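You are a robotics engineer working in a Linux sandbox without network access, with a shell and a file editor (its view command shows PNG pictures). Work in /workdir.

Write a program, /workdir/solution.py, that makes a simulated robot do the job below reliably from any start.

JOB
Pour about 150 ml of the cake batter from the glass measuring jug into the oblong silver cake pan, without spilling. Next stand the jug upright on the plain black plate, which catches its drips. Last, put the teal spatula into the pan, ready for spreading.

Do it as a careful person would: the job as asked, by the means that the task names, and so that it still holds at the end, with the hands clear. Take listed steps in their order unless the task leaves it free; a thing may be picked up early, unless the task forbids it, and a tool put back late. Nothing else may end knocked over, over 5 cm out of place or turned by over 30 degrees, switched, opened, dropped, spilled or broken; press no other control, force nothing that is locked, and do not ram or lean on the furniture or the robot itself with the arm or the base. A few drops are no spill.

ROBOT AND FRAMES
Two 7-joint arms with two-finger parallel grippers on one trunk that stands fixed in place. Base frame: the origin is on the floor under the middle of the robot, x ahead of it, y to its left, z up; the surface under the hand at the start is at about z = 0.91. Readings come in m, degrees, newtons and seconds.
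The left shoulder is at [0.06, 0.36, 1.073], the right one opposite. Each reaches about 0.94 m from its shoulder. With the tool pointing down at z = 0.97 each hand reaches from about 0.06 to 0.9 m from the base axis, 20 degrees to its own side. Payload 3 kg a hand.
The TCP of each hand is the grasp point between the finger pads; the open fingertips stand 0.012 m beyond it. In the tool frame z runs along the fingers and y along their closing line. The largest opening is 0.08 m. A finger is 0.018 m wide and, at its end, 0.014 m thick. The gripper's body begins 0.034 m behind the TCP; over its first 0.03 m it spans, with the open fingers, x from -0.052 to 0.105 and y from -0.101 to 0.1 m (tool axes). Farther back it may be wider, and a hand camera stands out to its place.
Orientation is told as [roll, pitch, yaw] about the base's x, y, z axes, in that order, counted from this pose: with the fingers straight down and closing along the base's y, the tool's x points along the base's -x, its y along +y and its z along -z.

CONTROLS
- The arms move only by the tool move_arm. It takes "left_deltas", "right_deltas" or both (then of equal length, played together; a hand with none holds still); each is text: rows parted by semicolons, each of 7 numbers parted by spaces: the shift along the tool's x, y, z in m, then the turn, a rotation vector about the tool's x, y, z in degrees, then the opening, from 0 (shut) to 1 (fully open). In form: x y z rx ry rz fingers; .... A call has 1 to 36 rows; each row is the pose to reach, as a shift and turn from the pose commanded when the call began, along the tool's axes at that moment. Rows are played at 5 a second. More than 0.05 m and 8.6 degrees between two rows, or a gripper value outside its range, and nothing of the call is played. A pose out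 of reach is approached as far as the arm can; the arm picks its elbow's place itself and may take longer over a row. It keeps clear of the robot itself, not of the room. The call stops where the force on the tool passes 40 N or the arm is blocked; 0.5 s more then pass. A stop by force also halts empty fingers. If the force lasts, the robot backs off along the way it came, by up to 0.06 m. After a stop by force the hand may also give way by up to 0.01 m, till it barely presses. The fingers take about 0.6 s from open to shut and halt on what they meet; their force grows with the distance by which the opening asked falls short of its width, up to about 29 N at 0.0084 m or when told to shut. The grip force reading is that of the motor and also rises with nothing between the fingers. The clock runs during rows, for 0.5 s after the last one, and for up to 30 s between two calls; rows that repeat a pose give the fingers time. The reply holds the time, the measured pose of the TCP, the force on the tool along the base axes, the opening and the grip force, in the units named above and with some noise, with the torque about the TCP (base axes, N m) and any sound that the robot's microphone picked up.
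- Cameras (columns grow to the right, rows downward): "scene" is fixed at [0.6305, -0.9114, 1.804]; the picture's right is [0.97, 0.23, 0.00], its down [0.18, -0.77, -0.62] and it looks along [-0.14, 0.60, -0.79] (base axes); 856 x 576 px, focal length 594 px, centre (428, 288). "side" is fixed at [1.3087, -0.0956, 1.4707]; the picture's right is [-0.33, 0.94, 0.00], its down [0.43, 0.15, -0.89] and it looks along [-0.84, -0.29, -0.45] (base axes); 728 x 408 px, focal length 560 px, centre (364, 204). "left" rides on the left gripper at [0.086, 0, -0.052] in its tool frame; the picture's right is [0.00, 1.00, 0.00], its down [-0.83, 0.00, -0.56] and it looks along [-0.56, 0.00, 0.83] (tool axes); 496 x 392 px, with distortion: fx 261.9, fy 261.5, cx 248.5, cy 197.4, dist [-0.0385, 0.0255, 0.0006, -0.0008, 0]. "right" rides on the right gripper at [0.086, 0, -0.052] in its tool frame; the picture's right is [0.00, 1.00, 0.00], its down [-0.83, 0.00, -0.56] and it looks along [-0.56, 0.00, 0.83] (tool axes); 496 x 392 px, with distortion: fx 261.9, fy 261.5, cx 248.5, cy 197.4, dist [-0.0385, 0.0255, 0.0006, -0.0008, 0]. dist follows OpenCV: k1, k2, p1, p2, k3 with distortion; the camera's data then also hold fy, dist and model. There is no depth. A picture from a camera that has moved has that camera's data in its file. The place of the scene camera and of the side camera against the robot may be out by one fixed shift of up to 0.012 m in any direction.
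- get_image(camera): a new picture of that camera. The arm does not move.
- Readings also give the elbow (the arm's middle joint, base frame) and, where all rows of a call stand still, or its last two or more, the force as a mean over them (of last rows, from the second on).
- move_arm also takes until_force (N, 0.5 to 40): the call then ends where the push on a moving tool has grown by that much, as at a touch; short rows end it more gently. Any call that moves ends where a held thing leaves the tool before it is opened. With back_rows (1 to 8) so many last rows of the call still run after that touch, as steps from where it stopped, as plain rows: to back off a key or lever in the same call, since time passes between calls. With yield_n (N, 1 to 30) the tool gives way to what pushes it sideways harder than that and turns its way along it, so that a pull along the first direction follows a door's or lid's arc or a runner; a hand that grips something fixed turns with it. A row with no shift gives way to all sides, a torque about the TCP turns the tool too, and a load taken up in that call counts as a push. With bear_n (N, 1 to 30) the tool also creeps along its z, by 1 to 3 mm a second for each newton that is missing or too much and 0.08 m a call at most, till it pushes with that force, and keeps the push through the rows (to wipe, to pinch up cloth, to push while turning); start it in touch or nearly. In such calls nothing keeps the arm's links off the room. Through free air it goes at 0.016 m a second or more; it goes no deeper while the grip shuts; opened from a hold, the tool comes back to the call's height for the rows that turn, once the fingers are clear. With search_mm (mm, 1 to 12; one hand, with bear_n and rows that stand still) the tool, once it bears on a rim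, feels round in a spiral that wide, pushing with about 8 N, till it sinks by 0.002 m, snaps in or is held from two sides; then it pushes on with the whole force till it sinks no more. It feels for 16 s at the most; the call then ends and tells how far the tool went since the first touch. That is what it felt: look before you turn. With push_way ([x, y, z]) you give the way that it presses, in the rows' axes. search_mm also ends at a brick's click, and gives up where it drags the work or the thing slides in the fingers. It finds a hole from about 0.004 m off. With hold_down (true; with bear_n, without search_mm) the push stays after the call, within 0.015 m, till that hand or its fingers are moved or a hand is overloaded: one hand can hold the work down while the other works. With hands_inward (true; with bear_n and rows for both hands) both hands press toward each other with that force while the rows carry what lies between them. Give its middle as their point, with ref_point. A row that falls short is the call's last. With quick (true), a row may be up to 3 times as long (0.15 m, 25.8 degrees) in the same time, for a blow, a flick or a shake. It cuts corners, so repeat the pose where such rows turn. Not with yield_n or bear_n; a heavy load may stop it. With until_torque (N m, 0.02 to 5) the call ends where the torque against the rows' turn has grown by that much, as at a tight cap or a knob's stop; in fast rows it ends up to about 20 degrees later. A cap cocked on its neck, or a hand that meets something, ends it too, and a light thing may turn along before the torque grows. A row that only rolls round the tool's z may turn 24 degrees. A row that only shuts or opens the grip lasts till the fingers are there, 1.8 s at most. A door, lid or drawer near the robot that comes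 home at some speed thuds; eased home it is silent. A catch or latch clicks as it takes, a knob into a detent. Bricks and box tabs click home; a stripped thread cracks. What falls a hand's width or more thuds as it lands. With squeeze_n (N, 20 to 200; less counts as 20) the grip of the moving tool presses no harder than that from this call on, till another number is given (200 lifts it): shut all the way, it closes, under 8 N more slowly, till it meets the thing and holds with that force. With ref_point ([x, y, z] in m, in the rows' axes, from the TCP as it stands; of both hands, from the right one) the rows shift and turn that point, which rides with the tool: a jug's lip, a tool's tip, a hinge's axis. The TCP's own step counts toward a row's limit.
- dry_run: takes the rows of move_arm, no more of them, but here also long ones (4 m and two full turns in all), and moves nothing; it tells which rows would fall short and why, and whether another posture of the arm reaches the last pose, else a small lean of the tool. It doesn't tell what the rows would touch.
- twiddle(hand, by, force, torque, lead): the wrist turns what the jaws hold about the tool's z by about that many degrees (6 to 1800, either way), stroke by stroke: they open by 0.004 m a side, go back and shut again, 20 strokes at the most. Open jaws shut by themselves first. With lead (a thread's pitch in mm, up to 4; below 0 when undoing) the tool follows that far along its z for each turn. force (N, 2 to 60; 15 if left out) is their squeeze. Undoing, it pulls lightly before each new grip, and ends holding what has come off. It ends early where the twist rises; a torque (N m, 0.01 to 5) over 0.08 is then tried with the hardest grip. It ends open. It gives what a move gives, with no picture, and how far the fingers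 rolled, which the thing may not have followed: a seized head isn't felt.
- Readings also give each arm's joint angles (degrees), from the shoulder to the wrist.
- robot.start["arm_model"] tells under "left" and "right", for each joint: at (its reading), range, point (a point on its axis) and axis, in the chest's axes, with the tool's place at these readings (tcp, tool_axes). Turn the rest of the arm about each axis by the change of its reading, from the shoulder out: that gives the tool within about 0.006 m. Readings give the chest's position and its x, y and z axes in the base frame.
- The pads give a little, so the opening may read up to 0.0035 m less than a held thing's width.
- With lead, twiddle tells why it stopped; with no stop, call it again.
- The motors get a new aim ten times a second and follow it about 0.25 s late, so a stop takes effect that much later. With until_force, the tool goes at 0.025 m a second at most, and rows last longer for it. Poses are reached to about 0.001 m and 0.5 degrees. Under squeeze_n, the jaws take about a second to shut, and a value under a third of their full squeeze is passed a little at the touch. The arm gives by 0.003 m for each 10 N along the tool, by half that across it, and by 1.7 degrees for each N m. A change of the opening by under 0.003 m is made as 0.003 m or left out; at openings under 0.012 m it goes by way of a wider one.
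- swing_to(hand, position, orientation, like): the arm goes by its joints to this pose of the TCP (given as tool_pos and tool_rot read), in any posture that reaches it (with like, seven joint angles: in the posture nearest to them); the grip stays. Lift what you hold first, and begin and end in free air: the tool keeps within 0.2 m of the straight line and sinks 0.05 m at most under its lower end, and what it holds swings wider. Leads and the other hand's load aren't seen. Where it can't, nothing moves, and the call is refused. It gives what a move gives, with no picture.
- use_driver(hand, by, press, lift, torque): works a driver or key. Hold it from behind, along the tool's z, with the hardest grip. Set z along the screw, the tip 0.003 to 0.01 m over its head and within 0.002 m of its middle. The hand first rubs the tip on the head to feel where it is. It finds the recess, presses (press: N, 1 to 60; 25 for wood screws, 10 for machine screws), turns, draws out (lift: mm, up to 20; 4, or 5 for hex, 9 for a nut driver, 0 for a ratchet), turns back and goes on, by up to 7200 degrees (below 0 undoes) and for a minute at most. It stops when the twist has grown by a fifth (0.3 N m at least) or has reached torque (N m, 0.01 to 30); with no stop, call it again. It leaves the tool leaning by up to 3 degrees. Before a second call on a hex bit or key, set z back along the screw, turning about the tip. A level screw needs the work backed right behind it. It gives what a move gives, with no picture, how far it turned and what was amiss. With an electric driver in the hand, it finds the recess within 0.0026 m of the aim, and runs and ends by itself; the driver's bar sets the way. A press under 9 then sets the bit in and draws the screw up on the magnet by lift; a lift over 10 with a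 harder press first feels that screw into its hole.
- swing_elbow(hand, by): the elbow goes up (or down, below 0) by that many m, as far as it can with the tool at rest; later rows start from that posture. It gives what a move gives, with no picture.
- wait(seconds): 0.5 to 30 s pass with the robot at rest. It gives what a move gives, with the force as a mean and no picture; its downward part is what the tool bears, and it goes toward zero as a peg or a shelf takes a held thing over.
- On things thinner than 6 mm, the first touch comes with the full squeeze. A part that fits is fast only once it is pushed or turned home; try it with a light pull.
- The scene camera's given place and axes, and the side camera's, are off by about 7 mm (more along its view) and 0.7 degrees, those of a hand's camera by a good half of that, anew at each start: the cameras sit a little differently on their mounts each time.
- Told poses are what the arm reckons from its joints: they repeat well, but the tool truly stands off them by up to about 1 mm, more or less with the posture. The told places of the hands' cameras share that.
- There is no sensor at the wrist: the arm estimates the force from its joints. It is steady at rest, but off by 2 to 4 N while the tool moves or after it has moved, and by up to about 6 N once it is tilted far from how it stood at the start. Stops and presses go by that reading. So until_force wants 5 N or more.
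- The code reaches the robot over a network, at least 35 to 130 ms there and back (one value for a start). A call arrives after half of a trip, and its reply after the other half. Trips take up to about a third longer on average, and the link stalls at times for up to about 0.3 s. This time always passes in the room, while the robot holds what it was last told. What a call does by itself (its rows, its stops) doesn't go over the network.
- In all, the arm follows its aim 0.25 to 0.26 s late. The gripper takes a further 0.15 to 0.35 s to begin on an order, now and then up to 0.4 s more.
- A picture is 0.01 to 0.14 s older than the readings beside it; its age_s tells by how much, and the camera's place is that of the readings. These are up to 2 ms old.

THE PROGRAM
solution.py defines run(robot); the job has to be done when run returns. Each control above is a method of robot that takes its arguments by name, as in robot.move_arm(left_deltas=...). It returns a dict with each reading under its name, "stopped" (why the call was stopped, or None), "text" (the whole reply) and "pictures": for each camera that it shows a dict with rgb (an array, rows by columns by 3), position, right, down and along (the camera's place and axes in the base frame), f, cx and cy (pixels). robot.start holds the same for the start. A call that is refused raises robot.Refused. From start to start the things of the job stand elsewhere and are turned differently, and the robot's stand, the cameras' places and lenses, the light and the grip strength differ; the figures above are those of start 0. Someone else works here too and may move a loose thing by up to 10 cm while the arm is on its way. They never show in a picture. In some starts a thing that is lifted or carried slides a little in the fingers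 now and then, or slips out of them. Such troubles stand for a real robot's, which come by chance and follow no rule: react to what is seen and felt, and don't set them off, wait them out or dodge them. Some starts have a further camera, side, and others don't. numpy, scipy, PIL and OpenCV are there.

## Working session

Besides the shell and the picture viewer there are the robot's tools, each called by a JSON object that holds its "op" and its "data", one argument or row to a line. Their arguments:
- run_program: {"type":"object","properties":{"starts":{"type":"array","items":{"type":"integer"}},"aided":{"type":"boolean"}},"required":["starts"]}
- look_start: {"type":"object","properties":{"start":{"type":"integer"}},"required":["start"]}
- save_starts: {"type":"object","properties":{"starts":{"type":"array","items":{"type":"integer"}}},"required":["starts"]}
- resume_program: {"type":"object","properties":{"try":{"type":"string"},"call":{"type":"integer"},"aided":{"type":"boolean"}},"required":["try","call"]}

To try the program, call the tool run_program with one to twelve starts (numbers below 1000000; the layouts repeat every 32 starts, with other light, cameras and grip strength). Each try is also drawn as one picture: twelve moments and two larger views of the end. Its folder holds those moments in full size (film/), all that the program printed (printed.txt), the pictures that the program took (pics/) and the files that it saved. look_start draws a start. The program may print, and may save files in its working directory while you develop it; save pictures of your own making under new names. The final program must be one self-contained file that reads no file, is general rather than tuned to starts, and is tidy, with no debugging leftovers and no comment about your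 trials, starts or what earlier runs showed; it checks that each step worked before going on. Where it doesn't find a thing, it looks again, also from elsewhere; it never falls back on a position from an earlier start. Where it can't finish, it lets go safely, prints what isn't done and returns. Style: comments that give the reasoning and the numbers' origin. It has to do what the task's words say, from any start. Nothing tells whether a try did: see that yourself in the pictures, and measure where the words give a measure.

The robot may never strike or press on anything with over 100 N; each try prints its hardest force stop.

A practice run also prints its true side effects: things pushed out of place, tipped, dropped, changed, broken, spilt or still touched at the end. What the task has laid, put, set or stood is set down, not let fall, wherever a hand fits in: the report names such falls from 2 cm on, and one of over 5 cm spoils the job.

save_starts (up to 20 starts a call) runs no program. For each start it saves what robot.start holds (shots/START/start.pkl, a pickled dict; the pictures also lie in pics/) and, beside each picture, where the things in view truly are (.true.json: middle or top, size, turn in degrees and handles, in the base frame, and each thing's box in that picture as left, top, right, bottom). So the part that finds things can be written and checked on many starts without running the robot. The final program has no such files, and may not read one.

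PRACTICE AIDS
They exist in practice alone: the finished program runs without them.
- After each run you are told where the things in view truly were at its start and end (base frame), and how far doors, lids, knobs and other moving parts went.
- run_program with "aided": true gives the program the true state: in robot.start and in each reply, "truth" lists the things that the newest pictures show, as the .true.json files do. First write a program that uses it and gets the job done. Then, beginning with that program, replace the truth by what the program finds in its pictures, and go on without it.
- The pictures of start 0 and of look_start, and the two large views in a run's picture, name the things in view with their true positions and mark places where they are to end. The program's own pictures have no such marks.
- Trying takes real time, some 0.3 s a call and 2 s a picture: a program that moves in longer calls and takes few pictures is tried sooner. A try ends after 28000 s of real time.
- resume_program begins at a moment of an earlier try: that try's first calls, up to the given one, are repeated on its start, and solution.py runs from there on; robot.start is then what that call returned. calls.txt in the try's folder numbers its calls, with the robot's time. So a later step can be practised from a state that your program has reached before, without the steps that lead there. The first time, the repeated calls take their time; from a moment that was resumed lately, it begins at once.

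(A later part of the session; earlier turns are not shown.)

```bash
cd /workdir; cat src/d_things.py src/e_arm.py
```

```text
# ---------------------------------------------------------------- pan, plate and spatula

ANYWHERE = ((0.68, -0.25), 0.5)         # middle and half width of the square that the right hand can work in

# The pan's frame: origin in the middle of the rim, x along its length.
PAN_RIM = Shape(0.169, 0.119, 0.024)
PAN_RIM_Z = 0.981                       # it stands on the hob
PAN_DEPTH = 0.055

PLATE = circle(0.1)
PLATE_RIM_Z, PLATE_WELL_Z = 0.929, 0.916


def refit_pan(view, guesses, needed=0.5):
    """The pan's pose if its bright rim shows close to one of the guesses, else None."""
    best, found = needed, None
    for guess in guesses:
        # The floor's edge and the hob's frame run close beside the rim, so the fit starts from several places.
        for shift in ((0, 0, 0), (0.012, 0, 0), (-0.012, 0, 0), (0, 0.012, 0), (0, -0.012, 0)):
            pan, _, seen, fits = fit_outline(view, view.light, PAN_RIM, guess @ Pose(shift), ridge,
                                             (0.01, 0.01, 0.003, 0.05, 0))
            if seen > 0.3 and fits > best:
                best, found = fits, level_pose(*pan.p[:2], PAN_RIM_Z, wrap(2 * pan.yaw) / 2)
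    DBG.append((seen, best))
    return found


def find_pan(view):
    """The pan is smooth inside a sharp rim."""
    plan, found = Plan(view, *ANYWHERE, PAN_RIM_Z, 0.005), []
    for yaw in np.arange(-90, 90, 5.0):
        rim, share = plan.mean(view.edges, PAN_RIM, -0.004, 0.004, yaw)
        inside = plan.mean(view.edges, PAN_RIM, -0.06, -0.008, yaw)[0]
        score, place = plan.peaks(np.where(share > 0.7, rim - 2 * inside, -np.inf))[0]
        found.append((score, yaw, place))
    return refit_pan(view, [level_pose(*place, yaw) for _, yaw, place in sorted(found, reverse=True)[:3]], 0.6)


def find_plate(view, area=ANYWHERE, in_sight=0.65, needed=0.8):
    """The plate is a dark disc that lacks the granite's brown, also where it mirrors the lights."""
    smooth = blur(view.rgb, 1.0)
    brown = 1.15 * smooth[..., 0] - smooth[..., 2]
    # Scaled so that the camera's cast and exposure drop out; the granite's specks all end up near 1.
    low, usual = np.percentile(brown, (3, 50))
    brown = np.clip((brown - low) / (0.55 * (usual - low) + 1), 0, 1).astype(np.float32)
    plan = Plan(view, *area, PLATE_RIM_Z, 0.003)
    outside, share = plan.mean(brown, PLATE, 0.002, 0.014)
    inside, share_inside = plan.mean(brown, PLATE, -0.014, -0.002)
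    inside = np.maximum(inside, plan.mean(brown, PLATE, -0.035, -0.014)[0])
    for contrast, place in plan.peaks(np.where(np.minimum(share, share_inside) > 0.3, outside - inside, -1), 3):
        plate, growth, seen, fits = fit_outline(view, brown, PLATE, Pose(place), step_up, (0.01, 0.01, 0, 0, 0.0003))
        DBG.append((contrast, seen, fits, growth, plate.p, low, usual))
        if contrast > 0.35 and seen > in_sight and fits > needed:
            return plate
    return None


def find_batter(view, pan):
    """Where the jug seems to stand: its batter is a pale, fairly smooth disc about 0.04 m over the counter."""
    plan, disc = Plan(view, *ANYWHERE, COUNTER_Z + 0.04, 0.002), circle(0.0485)
    inside, share = plan.mean(view.light, disc, -0.012, -0.002)
    whole = plan.mean(view.light, disc, -1, -0.002)[0]
    outside = plan.mean(view.light, disc, 0.002, 0.012)[0]
    rough = plan.mean(view.edges, disc, -1, -0.004)[0]
    possible = (share > 0.7) & (PAN_RIM.distance(pan.inverse()(plan.grid)) > 0.04)
    for strength, place in plan.peaks((np.minimum(inside, whole) - outside) * np.maximum(0.7 - rough, 0) * possible, 4):
        # Part of a larger pale thing scores too, but only the batter is darker on all sides.
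        rings = place + np.array([0.036, 0.066, 0.072, 0.078])[:, None, None] * disc.outline(60)[1]
        light, seen = view.sample(view.light, rings), view.sees(rings).all(axis=0)
        around = np.mean((light[0] > light[1:].min(axis=0) + 0.3) & seen)
        DBG.append((strength, seen.mean(), around, 0, place))
        if strength > 0.1 and around > 0.8:
            return Pose(place)
    return None


# Batter runs out into a level disc 8.5 mm deep, which is what the fall of the level in the jug gives.
PUDDLE_DEPTH = 0.00853
PUDDLE_Z = -0.052                       # of its top, in the pan's frame


def measure_puddle(view, middle, radius):
    """The puddle's middle, its radius, and the share of its edge that shows; radius is what it last was."""
    bearing = np.radians(np.arange(0, 360, 6.0))
    out = np.c_[np.cos(bearing), np.sin(bearing), 0 * bearing]
    radii = np.arange(max(radius - 0.008, 0.004), min(radius + 0.045, 0.1), 0.001)
    best = (-np.inf,)
    for centre in plan_grid(middle, 0.0151, middle[2], 0.003).reshape(-1, 3):
        rings = view.sample(view.light, centre + radii[None, :, None] * out[:, None])
        score = np.tanh((rings[:, :-4] - rings[:, 4:]) / 0.05).mean(axis=0)
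        best = max(best, (score.max(), radii[score.argmax() + 2], tuple(centre)))
    _, radius, centre = best
    pose, growth, seen, fits = fit_outline(view, view.light, circle(radius), Pose(centre), falling,
                                           (0.005, 0.005, 0, 0, 0.005), (3, 2))
    return pose.p, radius + growth, seen * fits


def puddle_ml(radius):
    return 1e6 * np.pi * radius ** 2 * PUDDLE_DEPTH


# ---------------------------------------------------------------- the arms

OPEN = 0.08
ROW_TIME = 0.2
MID_YAW = 40.0      # the right wrist turns about 165 degrees to either side of this yaw


def tool_yaw(pose):
    """The part of the tool's turn that is about the vertical."""
    _, _, z, w = Rotation.from_matrix(pose.R @ TOOL_DOWN).as_quat()
    return wrap(np.degrees(2 * np.arctan2(z, w)), MID_YAW)


def tool_pose(place, yaw=0.0, pitch=0.0):
    return Pose(place, turn('z', yaw) @ turn('y', pitch) @ TOOL_DOWN)


def viewpoint(target, distance, yaw, pitch):
    """The tool's pose with its camera aimed at the target.  At pitch 34 it looks straight down."""
    pose = tool_pose(target, yaw, pitch)
    return pose.shifted(-pose.R @ (distance * CAMERA_ALONG + CAMERA_AT))


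class Arm:
    """Moves are worked out from the measured pose, so that stops and sag leave no error behind."""

    def __init__(self, robot, side):
        self.robot, self.side, self.reply = robot, side, robot.start
        self.opening = OPEN
        self.yaw = tool_yaw(self.pose)      # counted on through full turns, as the wrist does
        self.mount = np.zeros(6)

    @property
    def pose(self):
        return Pose(self.reply[f'{self.side}_tool_pos'], turn('xyz', self.reply[f'{self.side}_tool_rot']) @ TOOL_DOWN)

    @property
    def width(self):
        return self.reply[f'{self.side}_gripper_width']

    def rows(self, poses):
        steps = [self.pose.inverse() @ pose for pose in poses]
        rows = [(*s.p, *Rotation.from_matrix(s.R).as_rotvec(degrees=True), self.opening / OPEN) for s in steps]
        return {f'{self.side}_deltas': ';'.join(' '.join(f'{value:.5f}' for value in row) for row in rows)}

    def path(self, goal, speed=0.22, rate=40.0, about=np.zeros(3)):
        """Poses a row apart that take the tool's point 'about' straight to its goal, easing in and out.
        The yaw goes the way that the wrist can, which may be the long way round."""
        start, swing = self.pose, tool_yaw(goal) - self.yaw
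        rest = Rotation.from_matrix(start.R.T @ turn('z', -swing) @ goal.R).as_rotvec()
        angle, shift = abs(swing) + np.degrees(np.linalg.norm(rest)), goal(about) - start(about)
        length = np.linalg.norm(shift) + np.radians(angle) * np.linalg.norm(about)
        count = int(max(length / speed, angle / rate) / ROW_TIME) + 2
        steps = np.r_[0.5, np.ones(count - 2), 0.5] if count > 2 else np.ones(1)
        poses = []
        for part in np.cumsum(steps) / steps.sum():
            R = turn('z', part * swing) @ start.R @ Rotation.from_rotvec(part * rest).as_matrix()
            poses.append(Pose(start(about) + part * shift - R @ about, R))
        return poses

    def play(self, poses, **options):
        """Play the poses as rows.  Gives why that was stopped, or None."""
        for first in range(0, len(poses), 36):
            part = poses[first:first + 36]
            self.reply = self.robot.move_arm(**self.rows(part), **options)
            nearest = int(np.argmin([angle_between(pose, self.pose) for pose in part]))
            for pose in part[:nearest] + [self.pose]:
                self.yaw = wrap(tool_yaw(pose), self.yaw)
            if self.reply['stopped']:
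                return self.reply['stopped']
        return None

    def is_at(self, goal):
        return np.linalg.norm(self.pose.p - goal.p) < 0.008 and angle_between(self.pose, goal) < 4

    def move(self, goal, **pace):
        stopped = self.play(self.path(goal, **pace))
        if not self.is_at(goal):
            raise Trouble(f'the {self.side} hand fell short ({stopped or "out of reach"})')

    def reaches(self, goal):
        poses = self.path(goal)
        return 'fall short' not in self.robot.dry_run(**self.rows(poses[::-len(poses) // 36][::-1]))['text']

    def set_fingers(self, opening):
        # Up to 0.75 s pass before the fingers begin, and they take 0.6 s.
        self.opening = opening
        self.play([self.pose] * 6)

    def picture(self):
        return View(self.robot.get_image(camera=self.side)['pictures'][self.side], self.width, self.mount)

    def look(self, target, distance, yaw=0.0, pitch=20.0):
        """A view of the target; a flatter one, from nearer the robot, if the one asked for is out of reach."""
        for lean in np.arange(pitch, -21, -6):
            pose = viewpoint(target, distance, yaw, lean)
            if self.reaches(pose.shifted(0.015 * UP)):
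                self.play(self.path(pose) + [pose])
                break
        return self.picture()
```

```bash
cd /workdir; cat src/f_job.py
```

```text
# ---------------------------------------------------------------- the job

SHOULDER = np.array([0.06, -0.36, 1.073])
LEFT_REST = tool_pose((0.40, 0.22, 1.30))
# Spots on the counter to look over from 0.5 m, and the hand's yaw for each.
OVERVIEWS = [((x, y, COUNTER_Z), yaw) for x, y, yaw in
             ((0.64, -0.33, 0), (0.70, -0.20, -25), (0.55, -0.42, 0), (0.80, -0.38, 0), (0.60, -0.05, 20))]
CARRY_Z = PAN_RIM_Z + 0.045
POUR_SPOT = np.array([-0.055, 0.0, PUDDLE_Z])
POUR_HEADING = -110.0       # toward the robot's right, where the wrist can tip farthest
READY_TILT = 35.0
PINCH_BEARING = 34.0
SLIDE_LIMIT = 0.010
WALL_WIDTHS, HANDLE_WIDTHS = (0.002, 0.012), (0.007, 0.032)
HAND_CORNERS = [(0.04, 0.1, 0), (-0.04, 0.1, 0), (0.04, -0.1, 0), (-0.04, -0.1, 0), (0.105, 0, 0)]


def pouring(spot, tilt):
    """The jug's pose with its lip over the spot and its lowest point 25 mm above the pan's rim."""
    R = turn('z', POUR_HEADING) @ turn('y', tilt)
    foot = R @ ((JUG_OUTER, 0, 0) - JUG_LIP)
    return Pose(np.r_[spot[:2], PAN_RIM_Z + 0.025 - min(foot[2], 0)] - R @ JUG_LIP, R)


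class Job:
    def __init__(self, robot):
        self.robot, self.right, self.left = robot, Arm(robot, 'right'), Arm(robot, 'left')
        self.pan = self.plate = self.depth = None
        self.load = self.grip = self.home = None
        self.puddle, self.radius = POUR_SPOT, 0.0
        self.tilt = 0.0

    def search(self, name, find):
        self.right.opening = 0.0
        for target, yaw in OVERVIEWS:
            found = find(self.right.look(np.array(target), 0.5, yaw), *ANYWHERE)
            if found is not None:
                return found
        raise Trouble(f'the {name} is nowhere to be seen')

    # ---- holding things

    @property
    def held(self):
        return self.right.pose @ self.grip.inverse()

    def feel_hold(self):
        low, high = WALL_WIDTHS if self.load == 'jug' else HANDLE_WIDTHS
        if not low < self.right.width < high:
            name, self.load = self.load, None
            raise Trouble(f'the {name} is not between the fingers')

    def see_hold(self):
        """Look how the jug sits in the fingers.  Gives how far it has slid down."""
        seat, match = follow_grip(self.right.picture(), self.seat, self.depth)
        if match > 0.45:
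            self.seat, self.grip = seat, jug_grip(*seat)
        log_grip(self, seat, match)
        return self.seat[1]

    def close_on(self, name, thing, grip):
        goal = thing @ grip
        stopped = self.right.play(self.right.path(goal, speed=0.025), until_force=10)
        if stopped or not self.right.is_at(goal):
            raise Trouble(f'the way to the {name} is not free')
        self.right.set_fingers(0.0)
        self.load, self.grip, self.home = name, grip, thing
        self.feel_hold()

    def carry(self, goal, speed=0.14, rate=36.0, slide_limit=np.inf):
        for _ in range(8):
            path = self.right.path(goal @ self.grip, speed, rate, self.grip.inverse().p)
            leg = path if len(path) < 22 else path[:15]
            stopped = self.right.play(leg)
            self.feel_hold()
            if self.load == 'jug' and self.held.tilt < 12 and self.see_hold() > slide_limit:
                raise Trouble('the jug has slid too far in the fingers')
            if self.right.is_at(path[-1]):
                return
            if not self.right.is_at(leg[-1]) and 'held' not in str(stopped):
                break
        raise Trouble(f'the {self.load} did not get there ({stopped or "out of reach"})')

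    def set_down(self, goal):
        for _ in range(4):
            before = self.held.p[2]
            path = self.right.path(goal.shifted(-0.02 * UP) @ self.grip, speed=0.012)
            stopped = self.right.play(path, until_force=5)
            log('  touch', (self.held.p - goal.p).round(4), bool(stopped))
            if self.held.p[2] < goal.p[2] + 0.004 or self.held.p[2] > before - 0.0015:
                break
        where = self.held
        self.right.set_fingers(0.04)
        self.load = None
        self.right.play(self.right.path(self.right.pose @ Pose((0, 0, -0.06)), speed=0.08))
        return where

    # ---- the jug

    def measure_jug(self):
        guess = self.search('jug', lambda view, *area: find_batter(view, *area, self.pan))
        self.right.opening = OPEN
        views = [self.right.look(guess.p + 0.02 * UP, 0.28, *slant) for slant in ((45, 0), (0, 25), (-20, -15), (-75, -5))]
        mount, misfit = calibrate_mount(views, guess.p)
        if misfit < 0.001:
            self.right.mount = mount
        for view in views:
            view.correct(self.right.mount)
        jug, self.depth = find_jug(views, guess)
        if jug is None:
            raise Trouble('the jug is not where it was')
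        return jug

    def take_jug(self):
        jug = self.measure_jug()

        def cost(bearing):
            tool = jug @ jug_grip(bearing)
            return (np.linalg.norm((tool(HAND_CORNERS) - self.pan.p)[:, :2], axis=1).max()
                    + (abs(tool_yaw(tool) - MID_YAW) > 150))

        self.seat = np.array([min(-PINCH_BEARING, PINCH_BEARING, key=cost), 0, 0])
        grip = jug_grip(*self.seat)
        log('grip', grip.p.round(3), 'tool yaw', tool_yaw(jug @ grip))
        self.right.opening = 0.04
        above = jug @ grip @ Pose((0, 0, -0.07))
        self.right.move(above.shifted(0.04 * UP))
        self.right.move(above)
        jug = refit_jug(self.right.picture(), jug, self.depth)
        if jug is None:
            raise Trouble('the jug was moved')
        self.close_on('jug', jug, grip)
        self.carry(jug.shifted(0.015 * UP), speed=0.03, slide_limit=SLIDE_LIMIT)
        self.carry(level_pose(*jug.p[:2], CARRY_Z, jug.yaw), speed=0.08, slide_limit=SLIDE_LIMIT)

    def over_pan(self, yaw):
        return level_pose(*(self.pan.p[:2] + (-0.1, -0.03)), CARRY_Z, yaw)

    def tip(self, spot, tilt, rate):
        count = int(abs(tilt - self.tilt) / rate / ROW_TIME) + 1
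        stopped = self.right.play([pouring(spot, t) @ self.grip for t in np.linspace(self.tilt, tilt, count + 1)[1:]])
        self.tilt = self.held.tilt if stopped else tilt
        self.feel_hold()

    def pour(self):
        self.left.move(LEFT_REST)
        self.pan = self.search('pan', find_pan)
        self.plate = self.search('plate', find_plate)
        self.take_jug()
        spot = self.pan(POUR_SPOT)
        self.carry(self.over_pan(POUR_HEADING), slide_limit=SLIDE_LIMIT)
        self.carry(pouring(spot, READY_TILT), rate=25)
        self.tilt = READY_TILT
        view = self.left.look(spot, 0.40, -35, -6)
        pan = find_pan(view, self.pan.p, 0.35)
        middle, radius = pan(self.puddle), self.radius
        history = []
        self.tip(spot, 45, 10)
        while self.tilt < 112:
            reply = self.right.reply
            view = self.left.picture()
            m, r, share = measure_puddle(view, middle, radius)
            if share > 0.6 and r > 0.008:
                middle, radius = m, r
            history.append((reply['time'], puddle_ml(radius)))
            (t0, v0), (t1, v1) = history[-3:][0], history[-1]
            flow = (v1 - v0) / max(t1 - t0, 0.5)
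            log('pour t %.2f tilt %.1f r %.1f share %.2f V %.1f flow %.1f w %.4f' % (t1, self.tilt, r * 1000, share, v1, flow, self.right.width), (m - pan.p).round(4), in_hand(self))
            if v1 + 1.0 * flow + 1 > WANTED_ML:
                break
            wanted = np.clip((WANTED_ML - v1) / 5, 2.5, 10)
            self.tip(spot, self.tilt + np.clip(0.4 + 0.3 * (wanted - flow), -2, 2), 12)
        self.tip(spot, READY_TILT, 30)
        self.robot.wait(seconds=1)
        m, r, share = measure_puddle(self.left.picture(), middle, radius)
        log('final r %.1f share %.2f V %.1f' % (r * 1000, share, puddle_ml(r)))
        self.depth = 0.02
        self.left.move(LEFT_REST)

    def stand_jug(self):
        if self.load is None:
            self.take_jug()
        outward = heading(self.plate.p - SHOULDER)
        yaw = outward + 180 - heading(self.grip.p)
        self.carry(self.over_pan(POUR_HEADING))
        frame = level_pose(*self.plate.p[:2], PLATE_WELL_Z, outward)
        self.carry(frame @ level_pose(-0.09, 0, CARRY_Z - PLATE_WELL_Z, yaw - outward))
        for short, lean in ((0, 0), (0.006, 0), (0.012, 0), (0.012, 1.5), (0.014, 3), (0.016, 5), (0.018, 8)):
            goal = frame @ Pose((-short, 0, JUG_OUTER * np.sin(np.radians(lean))), turn('y', -lean) @ turn('z', yaw - outward))
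            if self.right.reaches(goal.shifted(0.04 * UP) @ self.grip):
                break
        log('short', short, lean)
        self.carry(goal.shifted(0.03 * UP))
        jug = self.set_down(goal)
        log('jug set', jug.p, jug.tilt)
        self.right.picture()
        self.right.move(self.right.pose.shifted(frame.R @ (-0.05, 0, 0.05)))
        self.right.opening = OPEN
        for slant in ((0, 20), (-30, -10)):
            self.right.look(jug.p + 0.04 * UP, 0.3, *slant)

    def lay_spatula(self):
        self.pan = find_pan(self.right.look(self.pan.p, 0.4), *ANYWHERE)
        spatula = self.search('spatula', find_spatula)
        self.right.opening = 0.045
        spatula = find_spatula(self.right.look(spatula.p, 0.27, wrap(spatula.yaw - 180, MID_YAW), 28), spatula.p, 0.3)
        grip = Pose((-0.02, 0, 0.009), turn('z', 180) @ TOOL_DOWN)
        self.right.move((spatula @ Pose((0.06, 0, 0.08))) @ grip)
        spatula = find_spatula(self.right.picture(), spatula.p, 0.3)
        self.right.move(spatula.shifted(0.03 * UP) @ grip)
        self.right.picture()
        self.close_on('spatula', spatula, grip)
        log('spatula width', self.right.width)
        self.carry(level_pose(*spatula.p[:2], CARRY_Z, spatula.yaw), speed=0.08)
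        self.right.picture()
        lay = min((self.pan.yaw + 180 + slant for slant in (-23, 23)), key=lambda yaw: abs(wrap(yaw - spatula.yaw)))
        goal = level_pose(*self.pan((0.021, 0, 0))[:2], PAN_RIM_Z - PAN_DEPTH + 0.007, lay) @ Pose((0.02, 0, 0))
        self.carry(level_pose(*goal.p[:2], CARRY_Z + 0.06, lay))
        self.right.picture()
        self.carry(goal.shifted(0.025 * UP), speed=0.06)
        where = self.set_down(goal)
        log('spatula set', where.p, self.right.reply['right_wrist_force'])
        self.right.look(self.pan.p, 0.36)

    def recover(self):
        if self.load is not None:
            yaw = self.held.yaw if self.load == 'jug' else self.home.yaw
            home = level_pose(*self.home.p, yaw)
            self.carry(level_pose(*home.p[:2], max(self.held.p[2], home.p[2] + 0.025), yaw))
            self.carry(home.shifted(0.025 * UP), speed=0.08)
            self.set_down(home)
        else:
            self.right.set_fingers(0.04)
            self.right.play(self.right.path(self.right.pose @ Pose((0, 0, -0.06)), speed=0.08))
        self.right.opening = OPEN
        self.right.play(self.right.path(self.right.pose.shifted(0.08 * UP)))


def run(robot):
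    job = Job(robot)
    for step in (job.pour, job.stand_jug, job.lay_spatula):
        for _ in range(3):
            try:
                step()
                break
            except Trouble as trouble:
                log('TROUBLE', trouble)
                print(trouble)
                job.recover()
        else:
            return
```

```bash
cd /workdir; for f in dev_rec.py dev_truth.py dev_sp.py ev.py e5.py e6.py v1.py v3.py; do echo "=== $f"; cat $f; done
```

```text
=== dev_rec.py


# ---- dev only
import pickle, inspect, traceback
LOG = open('log.txt', 'w')
def log(*a): print(*a, file=LOG, flush=True)
REC = []; TRUTH = {}
def _picture(self):
    r = self.robot.get_image(camera=self.side)
    now = {t['name']: t for t in r.get('truth', [])}
    TRUTH.update(now)
    tag = '/'.join([f.function for f in inspect.stack(0)[1:5] if f.function not in ('look', 'run', '<listcomp>', '_run', '<module>')][::-1])
    REC.append(dict(tag=tag, side=self.side, pic=r['pictures'][self.side], width=self.width, truth=dict(TRUTH), fresh=list(now), time=self.reply['time'], mount=self.mount, tool=(self.pose.p, self.pose.R)))
    return View(r['pictures'][self.side], self.width, self.mount)
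Arm.picture = _picture
_play = Arm.play
def _logged(self, poses, **o):
    s = _play(self, poses, **o)
    if s or 'out of reach' in self.reply['text'] or 'clear of' in self.reply['text']: log('  STOP', self.side, self.reply['time'], s, o, self.pose.p, self.width, self.reply[self.side + '_wrist_force'], [l for l in self.reply['text'].split('\n') if 'reach' in l or 'clear' in l])
    return s
Arm.play = _logged
_run = run
def run(robot):
    TRUTH.update({t['name']: t for t in robot.start.get('truth', [])})
    try: _run(robot)
    except Exception: log(traceback.format_exc()); print('CRASH')
    finally: pickle.dump(REC, open('rec.pkl', 'wb'))
def in_hand(job):
    t = TRUTH.get('glass measuring jug')
    if t is None: return ''
    return 'true-in-hand %s tilt %s' % ((1000 * (job.held.inverse()(t['centre']) - (-0.0168, 0, 0.055))).round(0), t['tilt'])
def log_grip(job, seat, match):
    REC[-1]['grip'] = seat; REC[-1]['depth'] = job.depth
    log('  hold t %.1f match %.2f slide %.1f bearing %.1f twist %.1f w %.4f' % (job.right.reply['time'], match, 1000 * seat[1], seat[0], seat[2], job.right.width), in_hand(job))
=== dev_truth.py
def find_pan(view, *a):
    P = level_pose(*TRUTH['oblong cake pan']['centre'][:2], PAN_RIM_Z, wrap(2 * (TRUTH['oblong cake pan']['yaw'] - 90)) / 2)
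    return fit_outline(view, view.light, PAN_RIM, P, ridge, (0.01, 0.01, 0.005, 0.05, 0))[0]
def find_plate(view, *a): return Pose((*TRUTH['side plate']['centre'][:2], PLATE_RIM_Z))
def _jug():
    j = TRUTH['glass measuring jug']; return level_pose(*j['centre'][:2], COUNTER_Z, j['yaw']) @ Pose((0.0168, 0, 0))
def find_batter(view, *a): return _jug().shifted(0.04 * UP)
def find_jug(views, guess): return _jug(), 0.04
def refit_jug(view, jug, depth): return _jug()
def find_spatula(view, *a):
    t = TRUTH['teal spatula']; return level_pose(*t['centre'], t['yaw'])
=== dev_sp.py
def _run(robot):
    job = Job(robot); a = job.right
    job.left.move(LEFT_REST)
    def show(tag):
        r = a.reply; a.picture(); t = TRUTH['teal spatula']
        log(tag, r['time'], 'w', a.width, 'in hand', (1000 * job.held.inverse()(t['centre'])).round(0), 'tilt', t['tilt'], 'dyaw', round(wrap(t['yaw'] - job.held.yaw)), (r['stopped'] or '')[-70:-40])
    for x in (0.04, 0.025, 0.05, 0.04):
        a.look(np.array([0.45, -0.4, 0.91]), 0.4); sp = find_spatula(None); sp.p[2] = 0.915
        if TRUTH['teal spatula']['tilt'] > 5 or TRUTH['teal spatula']['centre'][2] < 0.9: return
        grip = Pose((x, 0, 0.009), turn('z', 180) @ TOOL_DOWN); a.opening = 0.04
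        a.move(sp.shifted(0.03 * UP) @ grip)
        job.close_on('spatula', sp, grip); log('x', x)
        show('shut')
        a.play(a.path(sp.shifted(0.03 * UP) @ grip, speed=0.06)); show('lift')
        for k in range(8):
            if a.width < 0.003: break
            goal = sp.shifted((0.05, -0.1 * (k % 2 == 0) + 0.05, 0.05)) @ Pose(R=turn('z', 10 * (k % 2)))
            a.play(a.path(goal @ grip, 0.07, 20, grip.inverse().p)); show('side')
        if a.width > 0.003:
            job.carry(sp.shifted(0.025 * UP)); job.set_down(sp)
        else: job.load = None; job.recover()
=== ev.py
import sys,time; from lib_dev import *
DBG=[]
import os; os.system('./build.sh'); exec(open('sol.py').read())
def recs(pat):
    for f in sorted(glob.glob(f'runs/{pat}/rec.pkl')):
        R=pickle.load(open(f,'rb')); yield f.split('/')[1],R
def mk(r,mount=None): return View(r['pic'],r['width'],r['mount'] if mount is None else mount)
def t_pan(r):
    t=r['truth']['oblong cake pan']; return level_pose(*t['centre'][:2],PAN_RIM_Z,wrap(2*(t['yaw']-90))/2)
def t_jug(r):
    j=r['truth']['glass measuring jug']; return level_pose(*j['centre'][:2],j['centre'][2]-0.055,j['yaw'])@Pose((0.0168,0,0))
def t_plate(r): return Pose((*r['truth']['side plate']['centre'][:2],PLATE_RIM_Z))
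def t_sp(r):
    t=r['truth']['teal spatula']; return level_pose(*t['centre'],t['yaw'])
=== e5.py
from ev import *
for name,R in recs('01[589]*'):
    r=R[0]; v=mk(r); DBG.clear(); p=find_batter(v,t_pan(r)); T=t_jug(r); d=DBG[-1] if p else DBG[0]
    a='%3.0f %3.0f'%(*(1000*(d[4]-T.p))[:2],)+(' ' if p else 'x')+'n%d %.2f %.2f %.2f %2.0f|'%(len(DBG),*d[:3],d[3]*1000)
    v.hide(batter_body(T,0.06)); DBG.clear(); p=find_batter(v,t_pan(r))
    print(name,a,bool(p),['%.2f %.2f'%(d[0],d[2]) for d in DBG])
=== e6.py
from ev import *
for name,R in recs(sys.argv[1]):
    I=[i for i,r in enumerate(R) if r['tag'].endswith('measure_jug')][:4]; pre=R[I[-1]+1]; mount=pre['mount']
    V=[mk(R[i],mount) for i in I]; T=t_jug(R[I[0]]); DBG.clear(); t0=time.process_time()
    b=find_batter(V[1],t_pan(R[0])); a=DBG[-1]
    DBG.clear(); jug,depth,match=find_jug(V,b.p); t1=time.process_time()-t0
    j2,m2=refit_jug([mk(pre)],jug,depth); 
    print(name[4:],'disc %3.0f %3.0f %.2f %.2f'%(*(1000*(b.p-T.p))[:2],a[0],a[2]),'| jug %4.1f %4.1f %4.1f z %4.1f'%(*(1000*(jug.p-T.p))[:2],wrap(jug.yaw-T.yaw),DBG[3][2]*1000),'m %.2f'%match,np.round(DBG[2],2),'V %.0f t %.1f'%(volume(depth),t1),'| pre %4.1f %4.1f %4.1f z %4.1f m %.2f'%(*(1000*(j2.p-T.p))[:2],wrap(j2.yaw-T.yaw),DBG[4][2]*1000,m2),(mount*1000).round(1)[:3])
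=== v1.py
import sys; from lib_dev import *
R=pickle.load(open(f'runs/{sys.argv[1]}/rec.pkl','rb'))
for i,r in enumerate(R): print(i,r['tag'],r['side'],r['time'],r['width'])
idx=[int(a) for a in sys.argv[2:]]
if idx: save('pics/v.png',grid([R[i]['pic']['rgb'] for i in idx],3))
=== v3.py
import sys; from lib_dev import *
R=pickle.load(open(f'runs/{sys.argv[1]}/rec.pkl','rb'))
H=[r for r in R if 'grip' not in r and r['side']=='right']
L=[r for r in R if r['side']=='left']
H=H[2:]+[L[0],L[-3]]
print([r['tag'] for r in H])
save('pics/v.png',grid([cv2.resize(r['pic']['rgb'],None,fx=0.7,fy=0.7,interpolation=cv2.INTER_AREA) for r in H],5))
```

```bash
cd /workdir; cat lib_dev.py; ls runs; nproc; python3 v3.py 019_start5; python3 v1.py 019_start5 | head -80 | awk '{print $1,$2,$3,$4}' | tr '\n' ';'
```

```text
import pickle, json, numpy as np, cv2, glob
def load(s):
    st=pickle.load(open(f'/workdir/shots/{s}/start.pkl','rb'))
    tr={}
    for f in glob.glob(f'/workdir/shots/{s}/pics/*.true.json'):
        for t in json.load(open(f))['things']: tr.setdefault(t['name'],t)
    return st,tr
def save(p,rgb): cv2.imwrite(p,cv2.cvtColor(rgb,cv2.COLOR_RGB2BGR))
def grid(ims,n):
    h=max(i.shape[0] for i in ims); w=max(i.shape[1] for i in ims)
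    r=(len(ims)+n-1)//n
    o=np.zeros((h*r,w*n,3),np.uint8)
    for k,i in enumerate(ims): o[k//n*h:k//n*h+i.shape[0],k%n*w:k%n*w+i.shape[1]]=i
    return o
from scipy.spatial.transform import Rotation as Rot
from scipy.optimize import least_squares
class Cam:
    def __init__(s,p,corr=None):
        s.pic=p; s.rgb=p['rgb']
        A=np.array([p['right'],p['down'],p['along']],float).T
        u,_,vt=np.linalg.svd(A); s.R0=u@vt; s.p0=np.array(p['position'],float)
        s.fx=p['f']; s.fy=p.get('fy',p['f']); s.cx=p['cx']; s.cy=p['cy']; s.d=np.array(p.get('dist',[0]*5),float)
        s.K=np.array([[s.fx,0,s.cx],[0,s.fy,s.cy],[0,0,1]])
        s.set(np.zeros(6) if corr is None else corr)
    def set(s,c):
        s.p=s.p0+s.R0@c[:3]; s.R=s.R0@Rot.from_rotvec(c[3:6]).as_matrix()
    def proj(s,P):
        q=(np.asarray(P,float)-s.p)@s.R
        z=np.maximum(q[...,2],1e-4); x=q[...,0]/z; y=q[...,1]/z
        k1,k2,p1,p2,k3=s.d; r2=x*x+y*y; f=1+r2*(k1+r2*(k2+r2*k3))
        return np.stack([s.fx*(x*f+2*p1*x*y+p2*(r2+2*x*x))+s.cx,s.fy*(y*f+p1*(r2+2*y*y)+2*p2*x*y)+s.cy],-1)
    def rays(s,uv):
        n=cv2.undistortPoints(np.asarray(uv,float).reshape(-1,1,2),s.K,s.d).reshape(-1,2)
        d=np.c_[n,np.ones(len(n))]@s.R.T
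        return d/np.linalg.norm(d,axis=1,keepdims=True)
    def hit(s,uv,z):
        d=s.rays(uv); return s.p+d*((z-s.p[2])/d[:,2])[:,None]
    def sample(s,P,img=None,interp=cv2.INTER_LINEAR):
        uv=s.proj(P).astype(np.float32)
        return cv2.remap(s.rgb if img is None else img,uv[...,0],uv[...,1],interp)
def plane(x0,x1,y0,y1,z,res):
    X,Y=np.meshgrid(np.arange(x0,x1,res),np.arange(y0,y1,res),indexing='ij')
    return np.stack([X,Y,np.full_like(X,z)],-1)
def handeye(cams,c,z=0.91,free_z=True,half=0.22):
    res=0.001
    G=plane(c[0]-half,c[0]+half,c[1]-half,c[1]+half,z,res)
    sift=cv2.SIFT_create(1500)
    F=[]
    for cam in cams:
        cam.set(np.zeros(6))
        im=cv2.cvtColor(cam.sample(G),cv2.COLOR_RGB2GRAY)
        k,d=sift.detectAndCompute(im,None)
        pt=np.array([q.pt for q in k]); P=np.c_[c[0]-half+pt[:,1]*res,c[1]-half+pt[:,0]*res,np.full(len(pt),z)]
        F.append((P,d,cam.proj(P)))
    M=[]
    for i in range(len(cams)):
        for j in range(i+1,len(cams)):
            ms=cv2.BFMatcher().knnMatch(F[i][1],F[j][1],k=2)
            g=[(m.queryIdx,m.trainIdx) for m,n in ms if m.distance<.7*n.distance and np.linalg.norm(F[i][0][m.queryIdx]-F[j][0][m.trainIdx])<0.02]
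            if len(g)>8:
                g=np.array(g); M.append((i,j,F[i][2][g[:,0]],F[j][2][g[:,1]]))
    def f(x):
        for cam in cams: cam.set(x[:6])
        zz=z+x[6]*free_z
        return np.concatenate([(cams[i].hit(a,zz)-cams[j].hit(b,zz))[:,:2].ravel()*1000 for i,j,a,b in M]+[x[:3]/0.004,x[3:6]/0.007,x[6:]/0.003])
    r=least_squares(f,np.zeros(7),loss='cauchy',f_scale=0.5,x_scale=0.001)
    f(r.x)
    return r.x,np.median(np.abs(r.fun)),sum(len(m[2]) for m in M)
002_start3
003_start14
004_start0
005_start0
006_start0
006_start1
006_start3
007_start1
007_start3
008_start1
008_start3
009_start1
010_start0
010_start2
010_start5
011_start2
012_start2
013_start2
014_start2
015_start0
015_start11
015_start13
015_start4
015_start6
015_start7
015_start8
015_start9
016_start11
016_start8
016_start9
017_start0
017_start11
017_start8
018_start11
018_start4
018_start8
018_start9
019_start0
019_start1
019_start10
019_start12
019_start13
019_start2
019_start3
019_start5
019_start6
019_start7
020_start0
020_start11
2
['take_jug/measure_jug/search', 'pour/take_jug/measure_jug', 'pour/take_jug/measure_jug', 'pour/take_jug/measure_jug', 'pour/take_jug/measure_jug', 'pour/take_jug', 'stand_jug', 'stand_jug', 'stand_jug', 'lay_spatula', 'lay_spatula/search', 'lay_spatula', 'lay_spatula', 'lay_spatula', 'lay_spatula', 'lay_spatula', 'lay_spatula', 'pour', 'pour']
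0 pour/search right 4.0;1 pour/search right 5.2;2 take_jug/measure_jug/search right 6.2;3 pour/take_jug/measure_jug right 9.1;4 pour/take_jug/measure_jug right 12.0;5 pour/take_jug/measure_jug right 14.6;6 pour/take_jug/measure_jug right 17.4;7 pour/take_jug right 21.7;8 pour/take_jug/carry/see_hold right 29.2;9 pour/take_jug/carry/see_hold right 31.7;10 pour/carry/see_hold right 35.3;11 pour left 2.0;12 pour left 2.0;13 pour left 2.0;14 pour left 2.0;15 pour left 2.0;16 pour left 2.0;17 pour left 2.0;18 pour left 2.0;19 pour left 2.0;20 pour left 2.0;21 pour left 2.0;22 pour left 2.0;23 pour left 2.0;24 pour left 2.0;25 pour left 2.0;26 pour left 2.0;27 pour left 2.0;28 pour left 2.0;29 pour left 2.0;30 pour left 2.0;31 pour left 2.0;32 pour left 2.0;33 pour left 2.0;34 pour left 2.0;35 pour left 2.0;36 pour left 2.0;37 pour left 2.0;38 pour left 2.0;39 pour left 2.0;40 pour left 2.0;41 pour left 2.0;42 stand_jug/carry/see_hold right 71.7;43 stand_jug/carry/see_hold right 76.7;44 stand_jug/carry/see_hold right 79.4;45 stand_jug right 89.6;46 stand_jug right 94.5;47 stand_jug right 96.7;48 lay_spatula right 99.4;49 lay_spatula/search right 101.7;50 lay_spatula right 105.4;51 lay_spatula right 107.1;52 lay_spatula right 108.3;53 lay_spatula right 114.9;54 lay_spatula right 118.8;55 lay_spatula right 132.3;
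```

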